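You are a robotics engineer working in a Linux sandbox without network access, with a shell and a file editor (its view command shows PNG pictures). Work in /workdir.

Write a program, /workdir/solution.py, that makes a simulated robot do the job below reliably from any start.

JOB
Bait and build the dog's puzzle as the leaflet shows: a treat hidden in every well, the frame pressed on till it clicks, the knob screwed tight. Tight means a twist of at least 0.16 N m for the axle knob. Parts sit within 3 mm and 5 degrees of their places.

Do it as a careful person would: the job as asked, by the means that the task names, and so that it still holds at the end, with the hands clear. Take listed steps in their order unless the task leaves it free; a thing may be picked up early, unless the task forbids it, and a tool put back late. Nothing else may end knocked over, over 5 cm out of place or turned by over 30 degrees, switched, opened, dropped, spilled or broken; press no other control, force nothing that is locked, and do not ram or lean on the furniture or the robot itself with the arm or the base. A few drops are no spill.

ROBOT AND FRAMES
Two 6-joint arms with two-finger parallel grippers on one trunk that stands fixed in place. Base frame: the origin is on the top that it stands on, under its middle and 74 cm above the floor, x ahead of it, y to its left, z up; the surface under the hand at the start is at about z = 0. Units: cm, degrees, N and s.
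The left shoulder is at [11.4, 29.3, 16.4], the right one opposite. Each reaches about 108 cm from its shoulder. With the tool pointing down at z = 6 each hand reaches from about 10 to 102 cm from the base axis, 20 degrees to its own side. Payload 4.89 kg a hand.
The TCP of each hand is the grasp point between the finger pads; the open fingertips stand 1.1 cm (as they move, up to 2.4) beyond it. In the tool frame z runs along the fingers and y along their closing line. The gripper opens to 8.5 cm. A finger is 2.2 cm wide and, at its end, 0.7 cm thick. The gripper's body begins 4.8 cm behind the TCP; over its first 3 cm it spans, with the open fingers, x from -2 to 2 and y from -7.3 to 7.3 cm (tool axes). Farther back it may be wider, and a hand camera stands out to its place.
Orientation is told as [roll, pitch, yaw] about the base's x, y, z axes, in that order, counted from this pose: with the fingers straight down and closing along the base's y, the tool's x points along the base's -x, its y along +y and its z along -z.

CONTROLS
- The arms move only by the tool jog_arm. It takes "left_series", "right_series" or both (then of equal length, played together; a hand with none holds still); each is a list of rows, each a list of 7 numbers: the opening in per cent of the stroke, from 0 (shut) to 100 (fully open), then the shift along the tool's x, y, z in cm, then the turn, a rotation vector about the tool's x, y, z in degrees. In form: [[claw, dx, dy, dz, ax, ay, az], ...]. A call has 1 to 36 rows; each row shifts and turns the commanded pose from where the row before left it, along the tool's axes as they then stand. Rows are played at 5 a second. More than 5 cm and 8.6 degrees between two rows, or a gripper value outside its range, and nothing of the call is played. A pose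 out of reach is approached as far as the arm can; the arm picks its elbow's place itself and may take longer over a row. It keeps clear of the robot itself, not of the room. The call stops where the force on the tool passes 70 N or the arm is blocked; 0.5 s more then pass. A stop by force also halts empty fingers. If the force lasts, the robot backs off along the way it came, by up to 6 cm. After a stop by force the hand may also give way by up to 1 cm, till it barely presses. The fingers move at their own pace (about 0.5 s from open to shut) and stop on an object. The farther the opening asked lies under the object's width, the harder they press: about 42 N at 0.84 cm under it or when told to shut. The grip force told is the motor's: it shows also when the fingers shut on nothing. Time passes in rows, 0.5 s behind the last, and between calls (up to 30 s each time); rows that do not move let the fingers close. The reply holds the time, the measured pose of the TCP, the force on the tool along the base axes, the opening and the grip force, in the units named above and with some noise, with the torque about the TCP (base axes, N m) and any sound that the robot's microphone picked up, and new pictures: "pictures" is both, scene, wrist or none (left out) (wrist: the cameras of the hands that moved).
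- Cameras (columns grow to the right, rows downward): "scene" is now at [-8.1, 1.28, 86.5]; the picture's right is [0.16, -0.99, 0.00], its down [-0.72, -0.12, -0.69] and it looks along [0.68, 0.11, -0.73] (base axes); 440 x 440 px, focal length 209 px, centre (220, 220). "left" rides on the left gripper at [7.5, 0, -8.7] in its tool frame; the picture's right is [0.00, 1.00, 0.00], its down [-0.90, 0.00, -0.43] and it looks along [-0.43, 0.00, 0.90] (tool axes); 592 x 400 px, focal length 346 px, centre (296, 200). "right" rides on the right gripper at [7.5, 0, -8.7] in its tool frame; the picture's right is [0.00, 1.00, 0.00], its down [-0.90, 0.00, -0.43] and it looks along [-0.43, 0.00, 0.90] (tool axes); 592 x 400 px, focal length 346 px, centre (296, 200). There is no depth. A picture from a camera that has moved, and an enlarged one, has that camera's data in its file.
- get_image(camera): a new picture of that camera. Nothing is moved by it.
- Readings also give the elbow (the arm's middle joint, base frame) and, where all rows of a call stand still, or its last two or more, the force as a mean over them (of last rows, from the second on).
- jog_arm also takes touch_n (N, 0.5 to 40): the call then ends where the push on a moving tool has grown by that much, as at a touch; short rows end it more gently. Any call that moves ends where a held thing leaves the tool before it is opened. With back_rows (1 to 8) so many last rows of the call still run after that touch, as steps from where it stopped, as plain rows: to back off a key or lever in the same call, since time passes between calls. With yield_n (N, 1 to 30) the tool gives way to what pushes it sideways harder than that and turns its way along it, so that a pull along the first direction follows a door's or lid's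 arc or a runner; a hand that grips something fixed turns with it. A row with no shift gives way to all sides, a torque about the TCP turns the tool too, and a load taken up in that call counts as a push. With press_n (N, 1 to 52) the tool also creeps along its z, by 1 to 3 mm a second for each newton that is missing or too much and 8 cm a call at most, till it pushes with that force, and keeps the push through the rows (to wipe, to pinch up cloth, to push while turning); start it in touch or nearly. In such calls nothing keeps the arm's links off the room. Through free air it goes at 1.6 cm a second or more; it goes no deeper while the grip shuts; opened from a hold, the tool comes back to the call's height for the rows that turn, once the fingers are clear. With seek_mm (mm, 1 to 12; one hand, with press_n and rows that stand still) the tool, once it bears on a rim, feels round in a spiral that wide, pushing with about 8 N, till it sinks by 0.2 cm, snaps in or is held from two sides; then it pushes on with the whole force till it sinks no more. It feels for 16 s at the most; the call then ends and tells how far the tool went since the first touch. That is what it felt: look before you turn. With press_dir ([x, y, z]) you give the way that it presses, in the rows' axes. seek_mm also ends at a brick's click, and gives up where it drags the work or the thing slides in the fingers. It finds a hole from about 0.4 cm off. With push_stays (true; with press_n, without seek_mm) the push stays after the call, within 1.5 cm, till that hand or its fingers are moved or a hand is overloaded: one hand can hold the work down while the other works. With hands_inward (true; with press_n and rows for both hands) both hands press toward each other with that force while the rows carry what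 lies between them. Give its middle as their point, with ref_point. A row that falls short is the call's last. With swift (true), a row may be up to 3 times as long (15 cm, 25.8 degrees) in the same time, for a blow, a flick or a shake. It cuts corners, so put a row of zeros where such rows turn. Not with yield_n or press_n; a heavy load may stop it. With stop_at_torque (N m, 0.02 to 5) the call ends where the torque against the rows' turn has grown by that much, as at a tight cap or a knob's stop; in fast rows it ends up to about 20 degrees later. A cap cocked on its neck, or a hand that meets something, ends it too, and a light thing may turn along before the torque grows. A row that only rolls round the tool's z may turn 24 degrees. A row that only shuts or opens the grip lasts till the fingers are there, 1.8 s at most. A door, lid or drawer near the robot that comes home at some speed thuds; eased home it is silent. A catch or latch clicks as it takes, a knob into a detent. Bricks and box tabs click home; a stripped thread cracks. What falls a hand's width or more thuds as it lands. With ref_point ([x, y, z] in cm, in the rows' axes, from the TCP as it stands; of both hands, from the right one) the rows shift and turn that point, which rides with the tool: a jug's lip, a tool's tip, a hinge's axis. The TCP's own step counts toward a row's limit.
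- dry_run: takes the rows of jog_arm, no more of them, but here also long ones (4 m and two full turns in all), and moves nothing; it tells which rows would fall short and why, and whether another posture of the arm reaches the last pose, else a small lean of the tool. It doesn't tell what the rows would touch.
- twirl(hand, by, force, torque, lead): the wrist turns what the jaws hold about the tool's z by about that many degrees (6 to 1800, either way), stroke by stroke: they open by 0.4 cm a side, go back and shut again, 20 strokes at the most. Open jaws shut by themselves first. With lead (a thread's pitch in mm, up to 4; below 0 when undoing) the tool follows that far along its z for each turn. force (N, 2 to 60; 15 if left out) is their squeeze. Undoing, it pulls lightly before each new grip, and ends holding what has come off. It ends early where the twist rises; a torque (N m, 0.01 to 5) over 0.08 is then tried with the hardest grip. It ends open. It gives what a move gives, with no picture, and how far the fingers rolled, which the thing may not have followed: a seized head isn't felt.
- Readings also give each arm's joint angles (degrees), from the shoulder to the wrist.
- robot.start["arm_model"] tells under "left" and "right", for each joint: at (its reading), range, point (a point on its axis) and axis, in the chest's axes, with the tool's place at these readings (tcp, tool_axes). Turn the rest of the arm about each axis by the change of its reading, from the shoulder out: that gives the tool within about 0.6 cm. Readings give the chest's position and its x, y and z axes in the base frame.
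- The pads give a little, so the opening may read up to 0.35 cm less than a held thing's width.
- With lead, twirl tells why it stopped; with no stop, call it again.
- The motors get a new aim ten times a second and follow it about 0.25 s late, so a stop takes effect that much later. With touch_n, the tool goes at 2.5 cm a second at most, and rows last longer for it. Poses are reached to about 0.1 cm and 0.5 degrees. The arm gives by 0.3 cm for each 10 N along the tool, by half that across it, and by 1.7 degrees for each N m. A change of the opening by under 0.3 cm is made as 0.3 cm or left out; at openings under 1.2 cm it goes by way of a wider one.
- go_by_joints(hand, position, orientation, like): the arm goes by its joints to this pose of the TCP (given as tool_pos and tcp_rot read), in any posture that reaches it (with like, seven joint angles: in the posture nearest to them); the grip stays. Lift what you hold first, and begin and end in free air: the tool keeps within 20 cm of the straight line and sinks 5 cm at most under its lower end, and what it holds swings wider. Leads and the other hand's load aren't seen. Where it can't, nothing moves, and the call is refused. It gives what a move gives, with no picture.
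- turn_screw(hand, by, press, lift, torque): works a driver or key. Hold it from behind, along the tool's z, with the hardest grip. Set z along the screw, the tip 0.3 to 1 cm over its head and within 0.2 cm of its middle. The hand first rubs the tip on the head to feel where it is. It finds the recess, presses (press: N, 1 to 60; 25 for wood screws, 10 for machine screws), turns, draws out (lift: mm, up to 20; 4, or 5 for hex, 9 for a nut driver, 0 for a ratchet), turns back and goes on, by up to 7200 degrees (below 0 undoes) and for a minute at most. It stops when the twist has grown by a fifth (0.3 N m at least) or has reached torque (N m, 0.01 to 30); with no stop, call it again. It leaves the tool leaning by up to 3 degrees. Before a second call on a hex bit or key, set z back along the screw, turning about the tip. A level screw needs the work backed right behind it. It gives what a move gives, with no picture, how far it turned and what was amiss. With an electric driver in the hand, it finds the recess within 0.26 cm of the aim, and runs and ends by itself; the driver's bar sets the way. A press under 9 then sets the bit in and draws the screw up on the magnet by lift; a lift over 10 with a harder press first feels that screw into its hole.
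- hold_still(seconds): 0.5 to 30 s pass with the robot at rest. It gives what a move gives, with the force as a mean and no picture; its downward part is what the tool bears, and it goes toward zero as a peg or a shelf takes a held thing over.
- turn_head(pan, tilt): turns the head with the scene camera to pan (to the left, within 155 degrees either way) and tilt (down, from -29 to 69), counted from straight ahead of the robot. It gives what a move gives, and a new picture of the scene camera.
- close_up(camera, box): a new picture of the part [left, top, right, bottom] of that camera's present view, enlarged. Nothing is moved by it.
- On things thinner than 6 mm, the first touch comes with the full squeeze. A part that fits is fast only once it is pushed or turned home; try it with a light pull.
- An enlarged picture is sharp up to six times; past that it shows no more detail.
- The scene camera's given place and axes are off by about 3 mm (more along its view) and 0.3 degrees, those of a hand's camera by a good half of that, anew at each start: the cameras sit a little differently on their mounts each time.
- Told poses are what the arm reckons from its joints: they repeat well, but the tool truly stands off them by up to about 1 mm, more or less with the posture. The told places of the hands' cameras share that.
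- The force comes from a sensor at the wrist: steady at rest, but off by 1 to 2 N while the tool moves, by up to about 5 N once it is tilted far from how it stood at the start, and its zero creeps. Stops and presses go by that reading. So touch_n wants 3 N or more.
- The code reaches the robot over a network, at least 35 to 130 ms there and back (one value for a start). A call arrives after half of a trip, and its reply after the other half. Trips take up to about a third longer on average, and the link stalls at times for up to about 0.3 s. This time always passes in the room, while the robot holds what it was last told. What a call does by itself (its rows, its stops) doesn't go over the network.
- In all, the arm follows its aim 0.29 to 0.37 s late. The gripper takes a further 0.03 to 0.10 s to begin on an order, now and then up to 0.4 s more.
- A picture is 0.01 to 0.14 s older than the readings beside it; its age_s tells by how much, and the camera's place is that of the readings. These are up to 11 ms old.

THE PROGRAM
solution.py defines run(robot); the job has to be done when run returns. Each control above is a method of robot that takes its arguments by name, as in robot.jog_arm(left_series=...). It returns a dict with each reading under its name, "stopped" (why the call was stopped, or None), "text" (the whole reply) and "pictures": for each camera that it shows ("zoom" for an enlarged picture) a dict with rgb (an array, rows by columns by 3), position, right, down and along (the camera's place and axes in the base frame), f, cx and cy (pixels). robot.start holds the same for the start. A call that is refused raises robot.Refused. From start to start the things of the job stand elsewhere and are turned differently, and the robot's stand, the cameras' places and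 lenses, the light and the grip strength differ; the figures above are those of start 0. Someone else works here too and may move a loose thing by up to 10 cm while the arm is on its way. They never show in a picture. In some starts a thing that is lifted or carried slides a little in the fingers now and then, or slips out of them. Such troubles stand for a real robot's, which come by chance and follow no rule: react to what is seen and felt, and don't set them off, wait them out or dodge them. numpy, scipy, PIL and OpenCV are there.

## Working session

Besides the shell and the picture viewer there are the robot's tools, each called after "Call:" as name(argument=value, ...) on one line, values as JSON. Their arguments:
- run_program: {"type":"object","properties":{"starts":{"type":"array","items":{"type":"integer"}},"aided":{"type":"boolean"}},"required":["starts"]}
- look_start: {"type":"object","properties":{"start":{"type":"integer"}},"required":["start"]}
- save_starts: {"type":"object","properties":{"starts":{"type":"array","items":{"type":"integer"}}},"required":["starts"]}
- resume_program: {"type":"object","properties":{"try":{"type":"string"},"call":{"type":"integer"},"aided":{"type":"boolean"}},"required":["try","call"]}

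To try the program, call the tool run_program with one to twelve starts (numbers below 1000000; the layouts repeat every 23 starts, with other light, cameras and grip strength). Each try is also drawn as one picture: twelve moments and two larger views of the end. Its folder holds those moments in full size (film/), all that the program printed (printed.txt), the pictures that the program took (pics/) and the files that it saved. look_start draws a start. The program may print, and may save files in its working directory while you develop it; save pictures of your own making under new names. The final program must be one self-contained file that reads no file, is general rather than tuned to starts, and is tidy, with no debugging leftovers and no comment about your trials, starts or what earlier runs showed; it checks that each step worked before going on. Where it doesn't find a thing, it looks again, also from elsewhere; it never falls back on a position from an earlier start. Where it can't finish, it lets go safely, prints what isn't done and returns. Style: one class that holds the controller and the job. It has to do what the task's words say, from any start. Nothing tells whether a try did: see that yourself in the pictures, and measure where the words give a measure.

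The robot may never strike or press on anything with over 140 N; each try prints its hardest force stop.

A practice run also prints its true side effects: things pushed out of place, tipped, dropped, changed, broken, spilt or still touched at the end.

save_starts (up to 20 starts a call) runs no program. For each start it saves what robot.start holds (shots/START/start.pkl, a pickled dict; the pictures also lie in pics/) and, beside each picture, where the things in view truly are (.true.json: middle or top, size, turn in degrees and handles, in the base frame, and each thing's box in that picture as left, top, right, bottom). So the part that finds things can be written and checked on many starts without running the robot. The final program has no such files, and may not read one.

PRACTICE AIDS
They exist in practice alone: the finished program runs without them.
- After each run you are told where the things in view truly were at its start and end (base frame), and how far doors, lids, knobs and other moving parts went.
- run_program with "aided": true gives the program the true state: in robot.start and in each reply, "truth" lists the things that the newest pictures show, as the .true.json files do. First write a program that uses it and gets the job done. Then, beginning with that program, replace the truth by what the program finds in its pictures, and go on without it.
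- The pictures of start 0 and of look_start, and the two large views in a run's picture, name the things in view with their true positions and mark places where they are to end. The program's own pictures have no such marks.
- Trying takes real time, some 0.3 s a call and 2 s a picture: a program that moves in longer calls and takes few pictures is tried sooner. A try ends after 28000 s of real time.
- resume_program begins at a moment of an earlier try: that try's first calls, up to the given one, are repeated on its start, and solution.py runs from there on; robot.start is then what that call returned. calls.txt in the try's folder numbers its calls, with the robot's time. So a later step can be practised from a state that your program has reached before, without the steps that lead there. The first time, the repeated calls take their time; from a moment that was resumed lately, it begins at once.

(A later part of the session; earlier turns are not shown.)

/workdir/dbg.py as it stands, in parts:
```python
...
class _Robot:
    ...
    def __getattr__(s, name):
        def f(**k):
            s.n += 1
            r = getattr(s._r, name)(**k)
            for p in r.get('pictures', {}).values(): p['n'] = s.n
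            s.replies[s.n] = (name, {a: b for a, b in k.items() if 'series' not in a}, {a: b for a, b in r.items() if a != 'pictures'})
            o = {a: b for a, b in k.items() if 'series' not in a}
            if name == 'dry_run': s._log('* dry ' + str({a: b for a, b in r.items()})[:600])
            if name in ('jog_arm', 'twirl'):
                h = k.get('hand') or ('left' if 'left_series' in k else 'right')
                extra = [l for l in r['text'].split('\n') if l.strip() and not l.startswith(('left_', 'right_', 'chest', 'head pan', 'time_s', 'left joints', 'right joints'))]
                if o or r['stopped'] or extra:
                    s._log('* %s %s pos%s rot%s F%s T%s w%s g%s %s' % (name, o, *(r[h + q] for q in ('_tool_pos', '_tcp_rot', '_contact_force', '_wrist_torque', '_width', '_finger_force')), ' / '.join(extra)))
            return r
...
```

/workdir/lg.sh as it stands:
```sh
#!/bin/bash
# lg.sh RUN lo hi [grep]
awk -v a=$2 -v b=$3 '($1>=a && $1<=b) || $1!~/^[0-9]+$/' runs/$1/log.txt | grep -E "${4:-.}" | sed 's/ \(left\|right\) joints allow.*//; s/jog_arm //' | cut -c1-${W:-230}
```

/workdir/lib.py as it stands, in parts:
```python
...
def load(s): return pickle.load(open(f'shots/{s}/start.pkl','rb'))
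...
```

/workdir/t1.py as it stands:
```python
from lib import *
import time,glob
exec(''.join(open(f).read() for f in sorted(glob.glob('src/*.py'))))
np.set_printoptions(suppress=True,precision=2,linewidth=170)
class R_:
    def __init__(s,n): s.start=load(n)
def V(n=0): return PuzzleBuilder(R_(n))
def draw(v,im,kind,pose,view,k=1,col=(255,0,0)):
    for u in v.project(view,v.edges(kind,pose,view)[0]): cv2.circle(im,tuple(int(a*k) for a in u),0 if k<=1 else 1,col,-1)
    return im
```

```bash
cd /workdir && grep -m1 "dry" runs/012_start2/log.txt | cut -c1-700; W=250 ./lg.sh 012_start2 130 500 "STEP|\* (jog|twirl)|settle|sits|check_load" | sed 's/ rot\[[^]]*\]//' 
```

```text
  70   86.4   * dry {'stopped': None, 'text': 'every row is in reach', 'every row is in reach': '', 'pictures': {}}
 135  155.3  * {'touch_n': 5} pos[42.46, 35.12, 4.53] F[-0.1, -0.3, 0.3] T[0.02, 0.01, -0.01] w3.13 g0.0 
 141  164.8  check_load() -> True in hand <0.02 0.00 -3.61 y0.3 t0.2> w1.6 g31.3
 146  171.6  settle(<55.02 -2.07 7.97 y-0.2 t0.2>) -> None (-0.02 -0.03 -0.04)(-0.08 0.25 -0.04)
 147  171.6  * {'touch_n': 5} pos[55.05, -2.1, 6.77] F[0.0, -0.4, 0.0] T[0.03, 0.0, 0.01] w1.6 g30.5 
 152  178.2 sits(slider <5.00 0.00 0.00 y0.0 t0.0>) -> True 
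 152  178.2 === STEP 8 the frame
 166  194.2  * {'touch_n': 5} pos[64.45, -32.06, 3.09] F[0.1, 0.5, 0.5] T[-0.05, 0.04, 0.04] w7.33 g0.1 
 173  205.5  check_load() -> True in hand <0.00 0.01 -2.24 y-179.6 t0.3> w5.8 g32.5
 178  212.3  settle(<50.05 -2.02 7.50 y-0.5 t0.3>) -> None (0.03 0.01 -0.06)(0.06 -0.14 -0.09)
 179  212.3  * {'touch_n': 5} pos[50.04, -1.98, 6.4] F[-0.1, 0.4, -0.2] T[-0.05, 0.01, 0.04] w5.8 g32.0 
 184  218.5  * {'touch_n': 4} pos[50.05, -2.01, 7.26] F[-0.4, 0.5, 1.3] T[-0.07, -0.04, 0.02] w3.88 g0.1 stopped in row 6 (right hand): the force on the tool changed by as much as was asked; the commanded pose now lies on the row's
 185  220.6  * {'press_n': 45} pos[50.15, -1.84, 7.09] F[-8.5, -2.2, 45.3] T[-0.38, 0.25, -0.01] w3.84 g9.0 heard: snap
 190  230.3 sits(frame <0.00 0.00 0.80 y0.0 t0.0>) -> True 
 190  230.3 === STEP 9 a cone over its well
 202  239.4  * {'touch_n': 5} pos[36.21, 11.44, 6.27] F[-1.1, -0.1, 0.4] T[0.02, -0.13, -0.01] w3.67 g0.0 
 208  248.2  check_load() -> True in hand <0.04 0.04 -5.33 y-45.3 t0.3> w2.19 g32.8
 213  254.9  settle(<55.84 6.20 8.90 y30.3 t0.3>) -> None (-0.03 0.03 0.05)(0.05 -0.05 -0.05)
 214  254.9  * {'touch_n': 5} pos[55.83, 6.21, 7.81] F[-0.3, 0.5, 0.8] T[-0.06, -0.03, 0.03] w2.19 g32.8 
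 219  261.5 sits(cone <5.80 8.20 -0.60 y0.0 t0.0>) -> True 
 219  261.5 === STEP 12 the orange cup
 231  271.7  * {'touch_n': 5} pos[38.95, -41.89, 3.6] F[-0.4, 0.7, 0.2] T[-0.09, -0.05, 0.02] w5.59 g0.1 
 237  281.4  check_load() -> True in hand <1.08 0.04 -2.72 y-0.3 t0.3> w4.05 g34.3
 242  288.1  settle(<47.29 -11.07 13.49 y0.4 t0.3>) -> None (-0.01 0.03 0.05)(-0.12 -0.21 0.26)
 243  288.1  * {'touch_n': 5} pos[47.28, -10.99, 5.85] F[-0.9, 0.7, 4.4] T[-0.22, -0.04, 0.0] w4.05 g34.9 
 248  300.0 sits(orange cup <-1.70 -9.00 0.00 y0.0 t0.0>) -> True 
 248  300.0 === STEP 13 a treat in the orange cup
 262  312.9  * {'touch_n': 5} pos[41.08, 28.36, 3.74] F[-0.6, -0.2, 0.4] T[0.02, -0.08, 0.01] w4.11 g0.0 
 268  322.8  check_load() -> True in hand <-0.06 0.03 -2.90 y0.2 t1.1> w2.52 g5.3
 273  329.5  settle(<51.63 -11.10 8.58 y-45.0 t1.1>) -> None (-0.01 -0.03 0.02)(0.12 -0.02 -0.11)
 274  329.5  * {'touch_n': 5} pos[51.62, -11.11, 7.83] F[-0.2, 0.0, 0.7] T[0.0, -0.02, 0.0] w2.52 g5.5 
 279  336.4 sits(treat <1.60 -9.00 0.40 y0.0 t0.0>) -> True 
 279  336.4 === STEP 14 the yellow cup
 293  350.1  * {'touch_n': 5} pos[42.5, -32.43, 3.6] F[-0.3, 0.4, 1.3] T[-0.05, -0.04, 0.02] w5.53 g0.1 
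 299  359.2  check_load() -> True in hand <1.07 0.02 -2.71 y-0.2 t0.6> w4.05 g33.8
 304  366.0  settle(<47.31 -11.05 13.50 y0.2 t0.6>) -> None (-0.04 -0.05 -0.11)(0.05 0.21 -0.15)
 305  366.0  * {'touch_n': 5} pos[47.3, -11.01, 8.0] F[0.1, 1.0, 0.9] T[-0.09, -0.05, 0.0] w4.05 g34.4 
 310  376.0 sits(yellow cup <-1.70 -9.00 2.00 y0.0 t0.0>) -> True 
 310  376.0 === STEP 16 the lid
 322  384.2  * {'touch_n': 5} pos[42.61, -24.48, 3.51] F[-0.2, 1.1, 0.9] T[-0.14, -0.02, 0.0] w5.53 g0.1 
 328  392.5  check_load() -> True in hand <0.94 0.02 -2.60 y0.2 t0.4> w4.08 g34.6
 333  399.3  settle(<47.41 -11.01 13.38 y-0.1 t0.4>) -> None (0.03 0.01 0.03)(-0.02 0.01 0.11)
 334  399.3  * {'touch_n': 5} pos[47.38, -11.01, 9.75] F[2.2, 2.0, 1.1] T[-0.13, -0.04, -0.02] w4.08 g34.8 
 339  408.3 sits(lid <-1.70 -9.00 4.00 y0.0 t0.0>) -> True 
 339  408.3 === STEP 17 the spacer ring
 351  417.4  * {'touch_n': 5} pos[55.74, -44.96, 3.51] F[-0.1, 0.8, 0.8] T[-0.1, 0.0, 0.02] w4.35 g0.1 
 357  427.9  check_load() -> True in hand <-0.05 0.05 -2.48 y15.1 t0.6> w2.69 g35.9
 362  434.7  settle(<44.88 -11.02 13.24 y30.0 t0.6>) -> None (-0.04 0.00 -0.04)(-0.29 0.20 -0.03)
 363  434.7  * {'touch_n': 5} pos[44.89, -10.98, 10.73] F[-0.6, 0.7, 1.9] T[-0.1, -0.08, 0.01] w2.69 g35.3 stopped in row 11 (right hand): the force on the tool changed by as much as was asked; the commanded pose now lies on the
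 368  443.1 sits(ring <-5.20 -9.00 5.00 y0.0 t0.0>) -> True 
 368  443.1 === STEP 18 the knob
 386  461.1  * {'touch_n': 5} pos[65.49, -44.91, 3.6] F[-0.3, 0.5, 1.2] T[-0.05, -0.02, 0.01] w4.79 g0.0 
 392  471.5  check_load() -> True in hand <-0.08 0.01 -2.73 y45.5 t0.4> w3.13 g37.5
 397  478.2  settle(<44.89 -10.98 13.58 y44.6 t0.3>) -> None (0.05 0.04 0.02)(0.07 -0.04 -0.02)
 398  478.2  * {'touch_n': 5} pos[44.85, -10.98, 12.7] F[-0.2, 0.7, 0.6] T[-0.03, -0.08, -0.01] w3.13 g37.3 
 399  479.7  * twirl {'hand': 'right', 'by': 1440, 'force': 30, 'torque': 0.25, 'lead': 1.25} pos[44.74, -11.03, 12.23] F[-0.2, 0.9, 0.6] T[-0.11, -0.01, 0.0] w4.76 g0.0 fingers rolled: 1070.0 / strokes: 7
 404  552.7 sits(knob <-5.20 -9.00 5.80 y0.0 t0.0>) -> True 
 404  552.7 === STEP 19 the lock pin
 416  562.8  * {'touch_n': 5} pos[55.53, -25.55, 9.6] F[0.0, 0.3, 1.3] T[-0.03, 0.02, 0.01] w3.37 g0.1 
 422  571.6  check_load() -> True in hand <0.03 0.09 -8.66 y-0.4 t0.8> w1.8 g28.7
 427  578.3  settle(<48.18 -11.04 17.24 y15.2 t0.7>) -> None (0.01 0.02 -0.05)(0.18 -0.18 -0.13)
 428  578.3  * {'touch_n': 5} pos[48.18, -11.09, 10.82] F[-1.1, 4.2, 4.3] T[0.1, 0.11, 0.01] w1.8 g29.0 
 433  589.0 sits(pin <-1.70 -9.00 -1.00 y0.0 t0.0>) -> True 
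```

View /workdir/runs/012_start2/film.png

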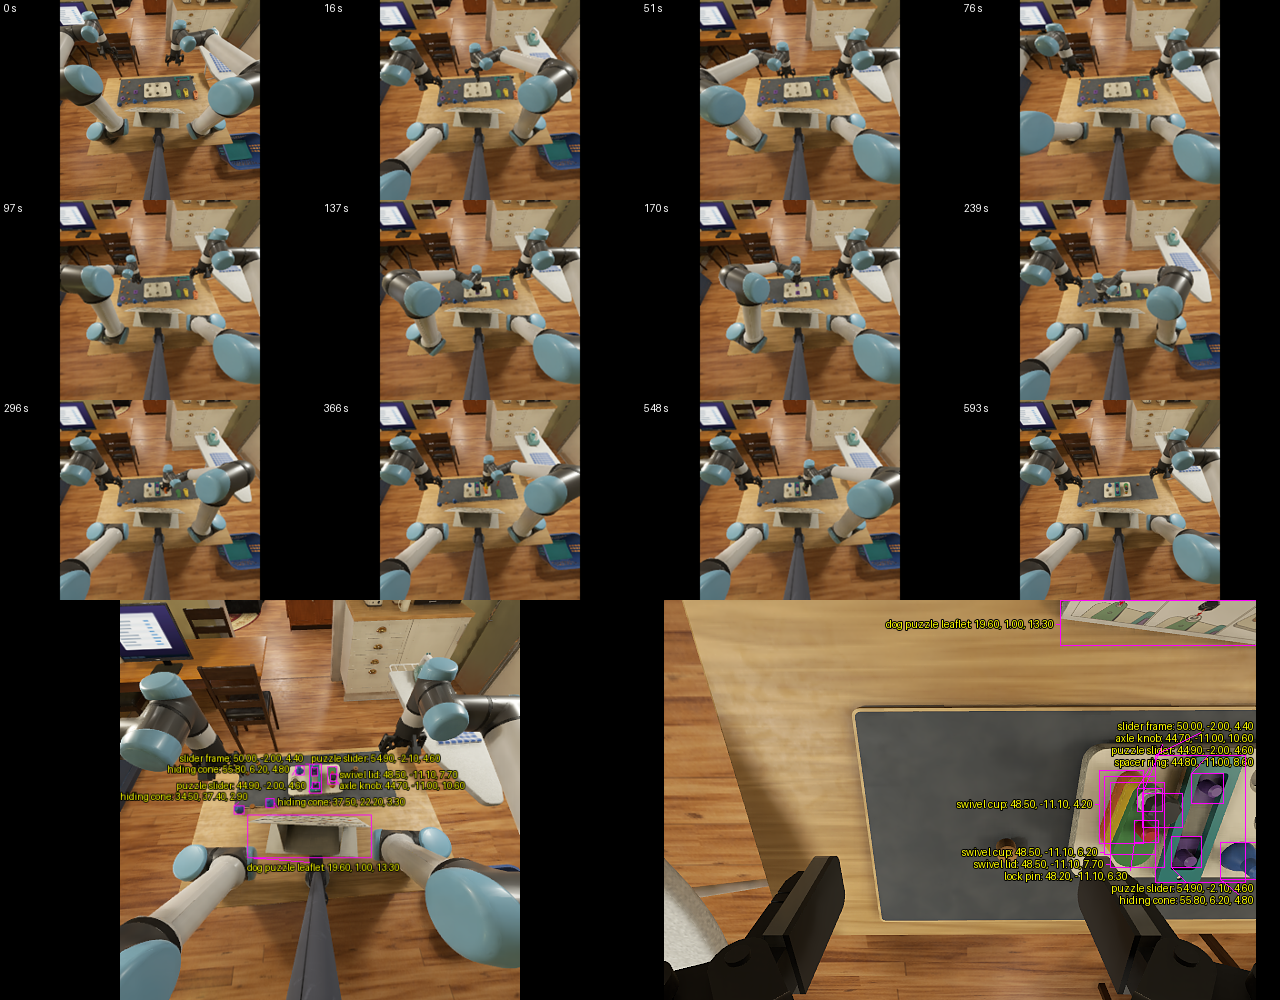

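```bash
cd /workdir && python3 -c "
import pickle
for d in ('012_start2','012_start8'):
  D=pickle.load(open(f'runs/{d}/dbg.pkl','rb'))
  for n,(name,k,r) in D['replies'].items():
    if name=='twirl' or 'press_n' in k or 'heard' in r['text']: print(d,n,name,{a:b for a,b in r.items() if not a.startswith(('left','right','chest','head ','text'))})
    if name=='dry_run' and 'every' not in r['text']: print(r)
"; W=330 ./lg.sh 012_start4 118 140; W=200 ./lg.sh 012_start8 60 700 "STEP|stopped|False|lay_down|sits"| sed 's/ rot\[[^]]*\]//' | grep -v "> True"
```

```text
012_start2 185 jog_arm {'stopped': None, 'time_s': 224.3, 'heard': 'snap'}
012_start2 399 twirl {'stopped': None, 'time_s': 547.7, 'fingers rolled': 1070.0, 'strokes': 7}
012_start8 217 jog_arm {'stopped': None, 'time_s': 279.0, 'heard': 'snap'}
012_start8 566 twirl {'stopped': None, 'time_s': 800.8, 'fingers rolled': 1060.0, 'strokes': 7}
 118  144.9  settle(<39.83 13.06 7.90 y0.3 t0.1>) -> None (-0.00 0.02 -0.01)(0.02 -0.10 -0.40)
 119  144.9  * {'touch_n': 5} pos[39.84, 13.07, 6.67] rot[0.0, -0.1, 0.7] F[-0.1, -0.6, 0.9] T[0.08, 0.02, 0.02] w1.6 g36.4 
 119  146.7 insert(<-5.00 0.00 0.00 y0.0 t0.0> 0.80) -> True 
 124  151.9  fit(slider <39.99 13.03 3.18 y0.3 t0.0> (V124)) -> <39.85 13.04 3.37 y0.6 t1.3> 
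 124  151.9  agreement(slider) -> 0.80 
 124  151.9 sits(slider <-5.00 0.00 0.00 y0.0 t0.0>) -> True 
 124  151.9 === STEP 7 a slider over its well
 129  157.8  best_fit(slider  (V129)) -> (<28.96 44.28 0.02 y141.0 t0.0> 0.38) 
 133  164.1  best_fit(slider  (V129 V133)) -> (<28.95 44.32 0.00 y140.1 t0.0> 0.31) 
 133  164.1  best_fit(slider  (V129 V133)) -> (<29.03 44.17 0.54 y137.8 t11.8> 0.65) 
 133  164.1 measure((slider <29.13 43.97 1.00 y135.2 t0.0> 0.86)) -> (slider <29.03 44.17 0.54 y137.8 t11.8> 0.65) 
 134  164.1   * dry {'stopped': None, 'text': "left hand would fall short: row 12, 13, 14, 15, 16, 17, 18 (row 12: the arm would meet the robot's body; short by 0.9 cm and 8.0 degrees; no clear posture reaches the last pose from here; it does with the tool turned by [-1.0, 15.0, 0.0] degrees about the base axes)", 'left hand wou
 135  164.1   * dry {'stopped': None, 'text': "left hand would fall short: row 5, 6 (row 5: the arm would meet the robot's body; short by 1.9 cm and 5.0 degrees; no clear posture reaches the last pose from here; it does with the tool turned by [-11.0, 10.0, 0.0] degrees about the base axes)", 'left hand would fall short': "row 5
 135  164.1  plan_grip(slider) -> (<29.03 44.17 0.54 y137.8 t11.8> <-0.30 0.00 3.64 y180.0 t10.0> 3.10) 
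 137  167.0  * {} pos[28.26, 43.48, 8.48] rot[8.3, 1.4, -41.5] F[-0.1, -0.6, 0.2] T[0.07, -0.02, 0.02] w3.12 g0.0 left hand out of reach, approached as far as the arm can: row 2 (row 2: the arm would meet the robot's body; short by 0.9 cm and 0.0 degrees)
 139  172.2 END
  75  101.6 === STEP 5 a treat in the well by the axle
  81  107.0   * dry {'stopped': None, 'text': 'every row is in reach', 'every row is in reach': '', 'pictures': {}}
 105  136.6 === STEP 6 a slider over its well
 111  141.7   * dry {'stopped': None, 'text': 'every row is in reach', 'every row is in reach': '', 'pictures': {}}
 115  146.6 pick(slider) -> False 
 125  155.0   * dry {'stopped': None, 'text': 'every row is in reach', 'every row is in reach': '', 'pictures': {}}
 148  186.2 === STEP 7 a slider over its well
 154  191.3   * dry {'stopped': None, 'text': 'every row is in reach', 'every row is in reach': '', 'pictures': {}}
 175  218.9 === STEP 8 the frame
 183  228.5   * dry {'stopped': None, 'text': 'every row is in reach', 'every row is in reach': '', 'pictures': {}}
 202  254.6  * {'touch_n': 5} pos[49.99, 8.06, 6.68] F[1.8, -0.5, -1.1] T[-0.02, 0.11, 0.06] w5.76 g35.0 stopped in row 5 (right hand): the force on the tool changed by as much a
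 216  272.7  * {'touch_n': 4} pos[50.03, 8.02, 7.29] F[0.4, -0.2, 0.5] T[0.06, 0.04, 0.0] w3.87 g0.5 stopped in row 7 (right hand): the force on the tool changed by as much as was
 222  285.3 === STEP 9 a cone over its well
 230  294.7   * dry {'stopped': None, 'text': 'every row is in reach', 'every row is in reach': '', 'pictures': {}}
 253  322.5 === STEP 12 the orange cup
 266  335.9   * dry {'stopped': None, 'text': 'every row is in reach', 'every row is in reach': '', 'pictures': {}}
 276  350.6 pick(orange cup) -> False 
 323  407.2   * dry {'stopped': None, 'text': 'every row is in reach', 'every row is in reach': '', 'pictures': {}}
 324  407.2   * dry {'stopped': None, 'text': 'every row is in reach', 'every row is in reach': '', 'pictures': {}}
 325  407.2   * dry {'stopped': None, 'text': 'every row is in reach', 'every row is in reach': '', 'pictures': {}}
 339  433.3  check_load() -> False in hand <-1.28 -0.02 -2.65 y179.8 t0.7> w3.76 g34.7
 339  433.3 insert(<-1.70 -9.00 0.00 y0.0 t0.0> 7.20) -> False 
 344  443.6 lay_down() -> None 
 350  448.3   * dry {'stopped': None, 'text': 'every row is in reach', 'every row is in reach': '', 'pictures': {}}
 368  474.4  * {'touch_n': 5} pos[46.9, -1.07, 11.84] F[1.0, -0.2, -0.8] T[0.03, 0.29, 0.01] w3.87 g38.4 stopped in row 10 (right hand): the force on the tool changed by as much as
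 377  486.4  * {'touch_n': 5} pos[46.48, -1.01, 10.48] F[0.5, -0.1, -1.3] T[0.09, 0.08, 0.02] w3.87 g38.6 stopped in row 14 (right hand): the force on the tool changed by as much a
 386  499.5  * {'touch_n': 5} pos[46.53, -0.96, 10.85] F[0.2, -0.6, -1.4] T[0.09, 0.09, 0.01] w3.87 g38.8 stopped in row 13 (right hand): the force on the tool changed by as much a
 395  512.5  * {'touch_n': 5} pos[46.23, -1.03, 11.59] F[1.6, -0.5, -0.5] T[0.08, 0.09, 0.0] w3.87 g38.3 stopped in row 11 (right hand): the force on the tool changed by as much as
 404  524.7  * {'touch_n': 5} pos[46.11, -0.93, 11.64] F[1.8, -0.6, -0.4] T[0.1, 0.28, 0.02] w3.87 g38.5 stopped in row 10 (right hand): the force on the tool changed by as much as
 413  536.8  * {'touch_n': 5} pos[46.11, -0.99, 5.77] F[0.9, -0.8, 1.5] T[0.12, 0.13, 0.06] w3.87 g38.2 stopped in row 31 (right hand): the force on the tool changed by as much a
 418  549.2 === STEP 13 a treat in the orange cup
 426  558.6   * dry {'stopped': None, 'text': 'every row is in reach', 'every row is in reach': '', 'pictures': {}}
 448  586.6 === STEP 14 the yellow cup
 456  595.2   * dry {'stopped': None, 'text': 'every row is in reach', 'every row is in reach': '', 'pictures': {}}
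 479  627.7 === STEP 16 the lid
 485  631.4   * dry {'stopped': None, 'text': 'every row is in reach', 'every row is in reach': '', 'pictures': {}}
 508  662.0 === STEP 17 the spacer ring
 514  666.3   * dry {'stopped': None, 'text': 'every row is in reach', 'every row is in reach': '', 'pictures': {}}
 537  696.7 === STEP 18 the knob
 547  705.1   * dry {'stopped': None, 'text': 'every row is in reach', 'every row is in reach': '', 'pictures': {}}
 571  806.0 === STEP 19 the lock pin
 577  811.9   * dry {'stopped': None, 'text': 'every row is in reach', 'every row is in reach': '', 'pictures': {}}
```

```bash
cd /workdir && sed -i "s/if name == 'dry_run': s._log('\* dry ' + str({a: b for a, b in r.items()})\[:600\])/if name == 'dry_run' and 'every' not in r['text']: s._log('* dry ' + r['text'][:110])/" dbg.py && sed -i 's/s\/jog_arm \/\//s\/jog_arm \/\/; s\/ (\\(left\\|right\\) hand): the force on the tool changed.*\/\//' lg.sh; W=200 ./lg.sh 012_start8 105 125 | grep -v dry;  W=200 ./lg.sh 012_start8 253 418 | grep -v -E "dry|fit\(base|agreement"; python3 ov.py 012_start8 253 410 "orange cup"
```

```text
 105  136.6  fit(treat <51.66 -1.06 1.78 y0.3 t0.0> (V105)) -> <51.60 -1.02 2.25 y-0.2 t10.0> 
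 105  136.6  agreement(treat) -> 0.81 
 105  136.6 sits(treat <1.60 -9.00 -1.40 y0.0 t0.0>) -> True 
 105  136.6 === STEP 6 a slider over its well
 110  141.7  best_fit(slider  (V110)) -> (<50.87 41.68 1.03 y91.8 t0.0> 0.88) 
 110  141.7 measure((slider <50.96 41.62 1.00 y90.1 t0.0> 0.92)) -> (slider <50.87 41.68 1.03 y91.8 t0.0> 0.88) 
 111  141.7  plan_grip(slider) -> (<50.87 41.68 1.03 y91.8 t0.0> <0.00 0.00 3.51 y0.0 t0.0> 3.10) 
 115  146.6  fit(slider <50.87 41.68 1.03 y91.8 t0.0> (V115)) -> <50.89 41.67 1.03 y91.8 t0.0> 
 115  146.6  agreement(slider) -> 0.02 
 115  146.6 pick(slider) -> False 
 124  155.0  best_fit(slider  (V124)) -> (<58.75 40.36 1.03 y92.5 t0.0> 0.93) 
 124  155.0 measure((slider <58.63 40.30 1.00 y90.1 t0.0> 0.92)) -> (slider <58.75 40.36 1.03 y92.5 t0.0> 0.93) 
 125  155.0  plan_grip(slider) -> (<58.75 40.36 1.03 y92.5 t0.0> <0.00 0.00 3.51 y0.0 t0.0> 3.10) 
 253  322.5  fit(cone <55.89 16.18 2.58 y0.3 t0.0> (V253)) -> <56.08 16.12 2.27 y0.1 t1.4> 
 253  322.5 sits(cone <5.80 8.20 -0.60 y0.0 t0.0>) -> True 
 253  322.5 === STEP 12 the orange cup
 260  330.7  best_fit(orange cup  (V260)) -> (<40.15 -35.96 0.03 y61.5 t0.0> 0.46) 
 265  335.9  best_fit(orange cup  (V260 V265)) -> (<40.17 -35.93 0.03 y61.9 t0.0> 0.33) 
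 265  335.9  best_fit(orange cup  (V260 V265)) -> (<39.17 -36.33 2.21 y59.4 t16.9> 0.43) 
 265  335.9 measure((orange cup <39.45 -35.40 1.00 y-104.9 t0.0> 0.61)) -> (orange cup <39.17 -36.33 2.21 y59.4 t16.9> 0.43) 
 266  335.9  plan_grip(orange cup) -> (<39.17 -36.33 2.21 y59.4 t16.9> <-1.00 0.00 2.59 y0.0 t0.0> 5.55) 
 271  343.2  fit(orange cup <39.17 -36.33 2.21 y59.4 t16.9> (V271)) -> <39.37 -36.41 2.20 y61.7 t17.0> 
 273  344.2  * {'touch_n': 5} pos[38.56, -36.55, 4.84] rot[-14.8, 9.0, 60.6] F[1.4, 0.3, 0.5] T[0.0, 0.22, -0.04] w5.53 g0.2 
 276  350.6 pick(orange cup) -> False 
 281  355.5  best_fit(orange cup  (V281)) -> (<40.85 -36.24 0.03 y64.3 t0.0> 0.46) 
 285  359.6  best_fit(orange cup  (V281 V285)) -> (<40.85 -36.22 0.06 y64.6 t0.1> 0.38) 
 285  359.6  best_fit(orange cup  (V281 V285)) -> (<40.28 -36.22 1.08 y62.8 t4.5> 0.45) 
 285  359.6 measure((orange cup <40.11 -35.74 1.00 y-104.9 t0.0> 0.61)) -> (orange cup <40.85 -36.22 0.06 y64.6 t0.1> 0.38) 
 289  365.2  fit(mat <53.03 7.96 1.00 y0.1 t0.0> (V289)) -> <52.97 8.10 1.00 y0.0 t0.0> 
 293  370.3  fit(mat <52.97 8.10 1.00 y0.0 t0.0> (V293)) -> <53.00 8.07 1.00 y0.1 t0.0> 
 293  370.3 survey(((-12 30) (-2 12))) -> None con 34.3 40.9 0.78; con 54.9 48.3 0.72; lid 43.7 -14.6 0.73; yel 38.7 -22.3 0.65; pin 55.4 -15.6 0.81; tre 62.9 48.0 0.81; tre 52.0 33.0 0.80; tre 67.0 2
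 299  378.3  fit(mat <53.00 8.07 1.00 y0.1 t0.0> (V299)) -> <53.09 8.01 1.00 y0.1 t0.0> 
 303  383.6  fit(mat <53.09 8.01 1.00 y0.1 t0.0> (V303)) -> <53.02 7.95 1.00 y0.1 t0.0> 
 303  383.6 survey(((-12 30) (-2 12))) -> None con 34.6 40.9 0.83; con 54.6 48.3 0.73; lid 43.7 -14.1 0.88; yel 38.7 -22.3 0.65; pin 55.4 -15.6 0.81; tre 34.3 48.2 0.79; tre 41.3 39.6 0.77; tre 64.3 4
 309  391.7  fit(mat <53.02 7.95 1.00 y0.1 t0.0> (V309)) -> <52.94 8.04 1.00 y0.0 t0.0> 
 312  396.1  fit(mat <52.94 8.04 1.00 y0.0 t0.0> (V312)) -> <52.96 8.05 1.00 y0.0 t0.0> 
 312  396.1 survey(((6 34) (-16 20))) -> None con 34.6 40.9 0.83; con 54.6 48.3 0.73; lid 43.6 -14.6 0.72; yel 38.6 -22.3 0.68; ora 40.3 -35.3 0.60; pin 56.0 -15.6 0.74; tre 34.3 48.2 0.79; tre 41.3 3
 317  402.1  best_fit(orange cup  (V317)) -> (<40.52 -36.08 0.01 y57.5 t0.0> 0.33) 
 322  407.2  best_fit(orange cup  (V317 V322)) -> (<40.51 -36.08 0.01 y57.2 t0.0> 0.26) 
 322  407.2  best_fit(orange cup  (V317 V322)) -> (<40.42 -36.27 0.67 y69.0 t9.8> 0.81) 
 322  407.2 measure((orange cup <39.96 -35.95 1.00 y-105.0 t0.0> 0.64)) -> (orange cup <40.42 -36.27 0.67 y69.0 t9.8> 0.81) 
 325  407.2  plan_grip(orange cup) -> (<40.42 -36.27 0.67 y69.0 t9.8> <-1.00 0.00 2.59 y180.0 t0.0> 5.55) 
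 330  415.1  fit(orange cup <40.42 -36.27 0.67 y69.0 t9.8> (V330)) -> <40.38 -36.25 0.71 y68.8 t9.4> 
 332  416.1  * {'touch_n': 5} pos[40.04, -37.59, 3.14] rot[-3.6, 8.6, -111.6] F[1.0, -1.2, 0.3] T[0.16, 0.17, 0.04] w5.6 g0.0 
 334  421.3 pick(orange cup) -> True in hand <-0.98 -0.02 -2.63 y-180.0 t0.3> w4.08 g39.6
 339  433.3   fit(orange cup <48.40 -1.07 11.69 y0.2 t0.4> (V339)) -> <48.70 -1.06 11.68 y-0.0 t0.5> 
 339  433.3  check_load() -> False in hand <-1.28 -0.02 -2.65 y179.8 t0.7> w3.76 g34.7
 339  433.3 insert(<-1.70 -9.00 0.00 y0.0 t0.0> 7.20) -> False 
 339  433.3  free_place() -> <64.94 -0.63 3.63 y90.2 t0.7> 
 342  438.5  * {'touch_n': 4} pos[64.93, -0.56, 3.63] rot[0.2, 0.7, 90.2] F[0.4, -0.8, -0.6] T[0.14, 0.06, 0.0] w3.76 g34.8 
 344  443.6 lay_down() -> None 
 349  448.3  best_fit(orange cup  (V349)) -> (<64.88 -2.87 1.00 y-89.6 t0.0> 0.86) 
 349  448.3 measure((orange cup <64.96 -2.95 1.00 y-90.0 t0.0> 0.72)) -> (orange cup <64.88 -2.87 1.00 y-89.6 t0.0> 0.86) 
 350  448.3  plan_grip(orange cup) -> (<64.88 -2.87 1.00 y-89.6 t0.0> <-1.00 0.00 2.59 y0.0 t0.0> 5.55) 
 354  455.2  fit(orange cup <64.88 -2.87 1.00 y-89.6 t0.0> (V354)) -> <64.90 -2.85 1.01 y-89.6 t0.1> 
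 356  456.2  * {'touch_n': 5} pos[64.84, -1.83, 3.65] rot[0.2, 0.1, -89.6] F[0.8, -0.3, -0.4] T[0.04, 0.12, 0.0] w5.53 g0.0 
 358  461.2 pick(orange cup) -> True in hand <1.02 0.03 -2.67 y0.1 t0.3> w4.04 g36.8
 362  467.2   fit(orange cup <48.47 -1.10 11.58 y0.7 t0.2> (V362)) -> <48.87 -1.09 11.56 y0.2 t0.3> 
 362  467.2  check_load() -> True in hand <1.42 0.04 -2.69 y-0.4 t0.6> w3.87 g38.9
 367  474.4  settle(<46.88 -1.09 13.46 y0.5 t0.6>) -> None (-0.03 -0.03 -0.03)(-0.10 0.05 -0.06)
 368  474.4  * {'touch_n': 5} pos[46.9, -1.07, 11.84] rot[0.6, -0.3, 0.6] F[1.0, -0.2, -0.8] T[0.03, 0.29, 0.01] w3.87 g38.4 stopped in row 10
 371  479.3   fit(orange cup <48.28 -1.03 11.53 y0.3 t0.1> (V371)) -> <48.37 -1.03 11.46 y0.8 t5.2> 
 371  479.3  check_load() -> True in hand <1.52 0.04 -2.77 y0.1 t5.5> w3.87 g39.2
 376  486.4  settle(<46.54 -1.04 13.39 y-0.0 t5.5>) -> None (0.03 0.04 -0.07)(-0.08 -0.05 -0.22)
 377  486.4  * {'touch_n': 5} pos[46.48, -1.01, 10.48] rot[0.4, -5.5, 0.2] F[0.5, -0.1, -1.3] T[0.09, 0.08, 0.02] w3.87 g38.6 stopped in row 14
 380  492.4   fit(orange cup <48.37 -1.04 11.66 y-0.2 t0.1> (V380)) -> <48.46 -1.07 11.56 y-0.2 t0.3> 
 380  492.4  check_load() -> True in hand <1.60 0.01 -2.88 y0.1 t5.2> w3.87 g38.7
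 385  499.5  settle(<46.56 -0.98 13.50 y0.0 t5.2>) -> None (-0.05 0.05 0.00)(0.01 0.07 -0.19)
 386  499.5  * {'touch_n': 5} pos[46.53, -0.96, 10.85] rot[0.4, -5.1, 0.2] F[0.2, -0.6, -1.4] T[0.09, 0.09, 0.01] w3.87 g38.8 stopped in row 13
 389  505.4   fit(orange cup <48.48 -0.90 11.54 y0.3 t0.1> (V389)) -> <48.47 -0.92 11.46 y0.4 t3.5> 
 389  505.4  check_load() -> True in hand <1.58 -0.01 -2.96 y0.2 t8.6> w3.87 g38.3
 394  512.5  settle(<46.24 -1.05 13.47 y-0.1 t8.6>) -> None (-0.04 -0.05 -0.00)(-0.24 0.18 -0.10)
 395  512.5  * {'touch_n': 5} pos[46.23, -1.03, 11.59] rot[0.5, -8.4, 0.0] F[1.6, -0.5, -0.5] T[0.08, 0.09, 0.0] w3.87 g38.3 stopped in row 11
 398  517.6   fit(orange cup <48.21 -1.13 11.55 y0.3 t0.3> (V398)) -> <48.25 -1.13 11.53 y0.1 t1.5> 
 398  517.6  check_load() -> True in hand <1.62 -0.01 -2.98 y0.0 t9.9> w3.87 g38.4
 403  524.7  settle(<46.14 -0.92 13.44 y0.1 t9.9>) -> None (0.05 0.03 0.01)(-0.06 0.09 -0.05)
 404  524.7  * {'touch_n': 5} pos[46.11, -0.93, 11.64] rot[0.4, -9.8, 0.1] F[1.8, -0.6, -0.4] T[0.1, 0.28, 0.02] w3.87 g38.5 stopped in row 10
 407  529.7   fit(orange cup <48.22 -0.89 11.58 y0.2 t0.1> (V407)) -> <48.25 -0.86 11.59 y0.3 t4.3> 
 407  529.7  check_load() -> True in hand <1.65 0.02 -2.97 y0.2 t14.1> w3.87 g38.3
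 412  536.8  settle(<46.09 -1.13 13.26 y-0.0 t14.1>) -> None (0.07 0.04 -0.02)(-0.05 -0.12 -0.00)
 413  536.8  * {'touch_n': 5} pos[46.11, -0.99, 5.77] rot[0.5, -14.2, -0.1] F[0.9, -0.8, 1.5] T[0.12, 0.13, 0.06] w3.87 g38.2 stopped in row 31
 413  543.9 insert(<-1.70 -9.00 0.00 y0.0 t0.0> 7.20) -> True 
 418  549.2  fit(orange cup <48.34 -0.98 3.18 y0.1 t0.0> (V418)) -> <48.42 -1.00 2.99 y0.2 t0.7> 
 418  549.2 sits(orange cup <-1.70 -9.00 0.00 y0.0 t0.0>) -> True 
 418  549.2 === STEP 13 a treat in the orange cup
```

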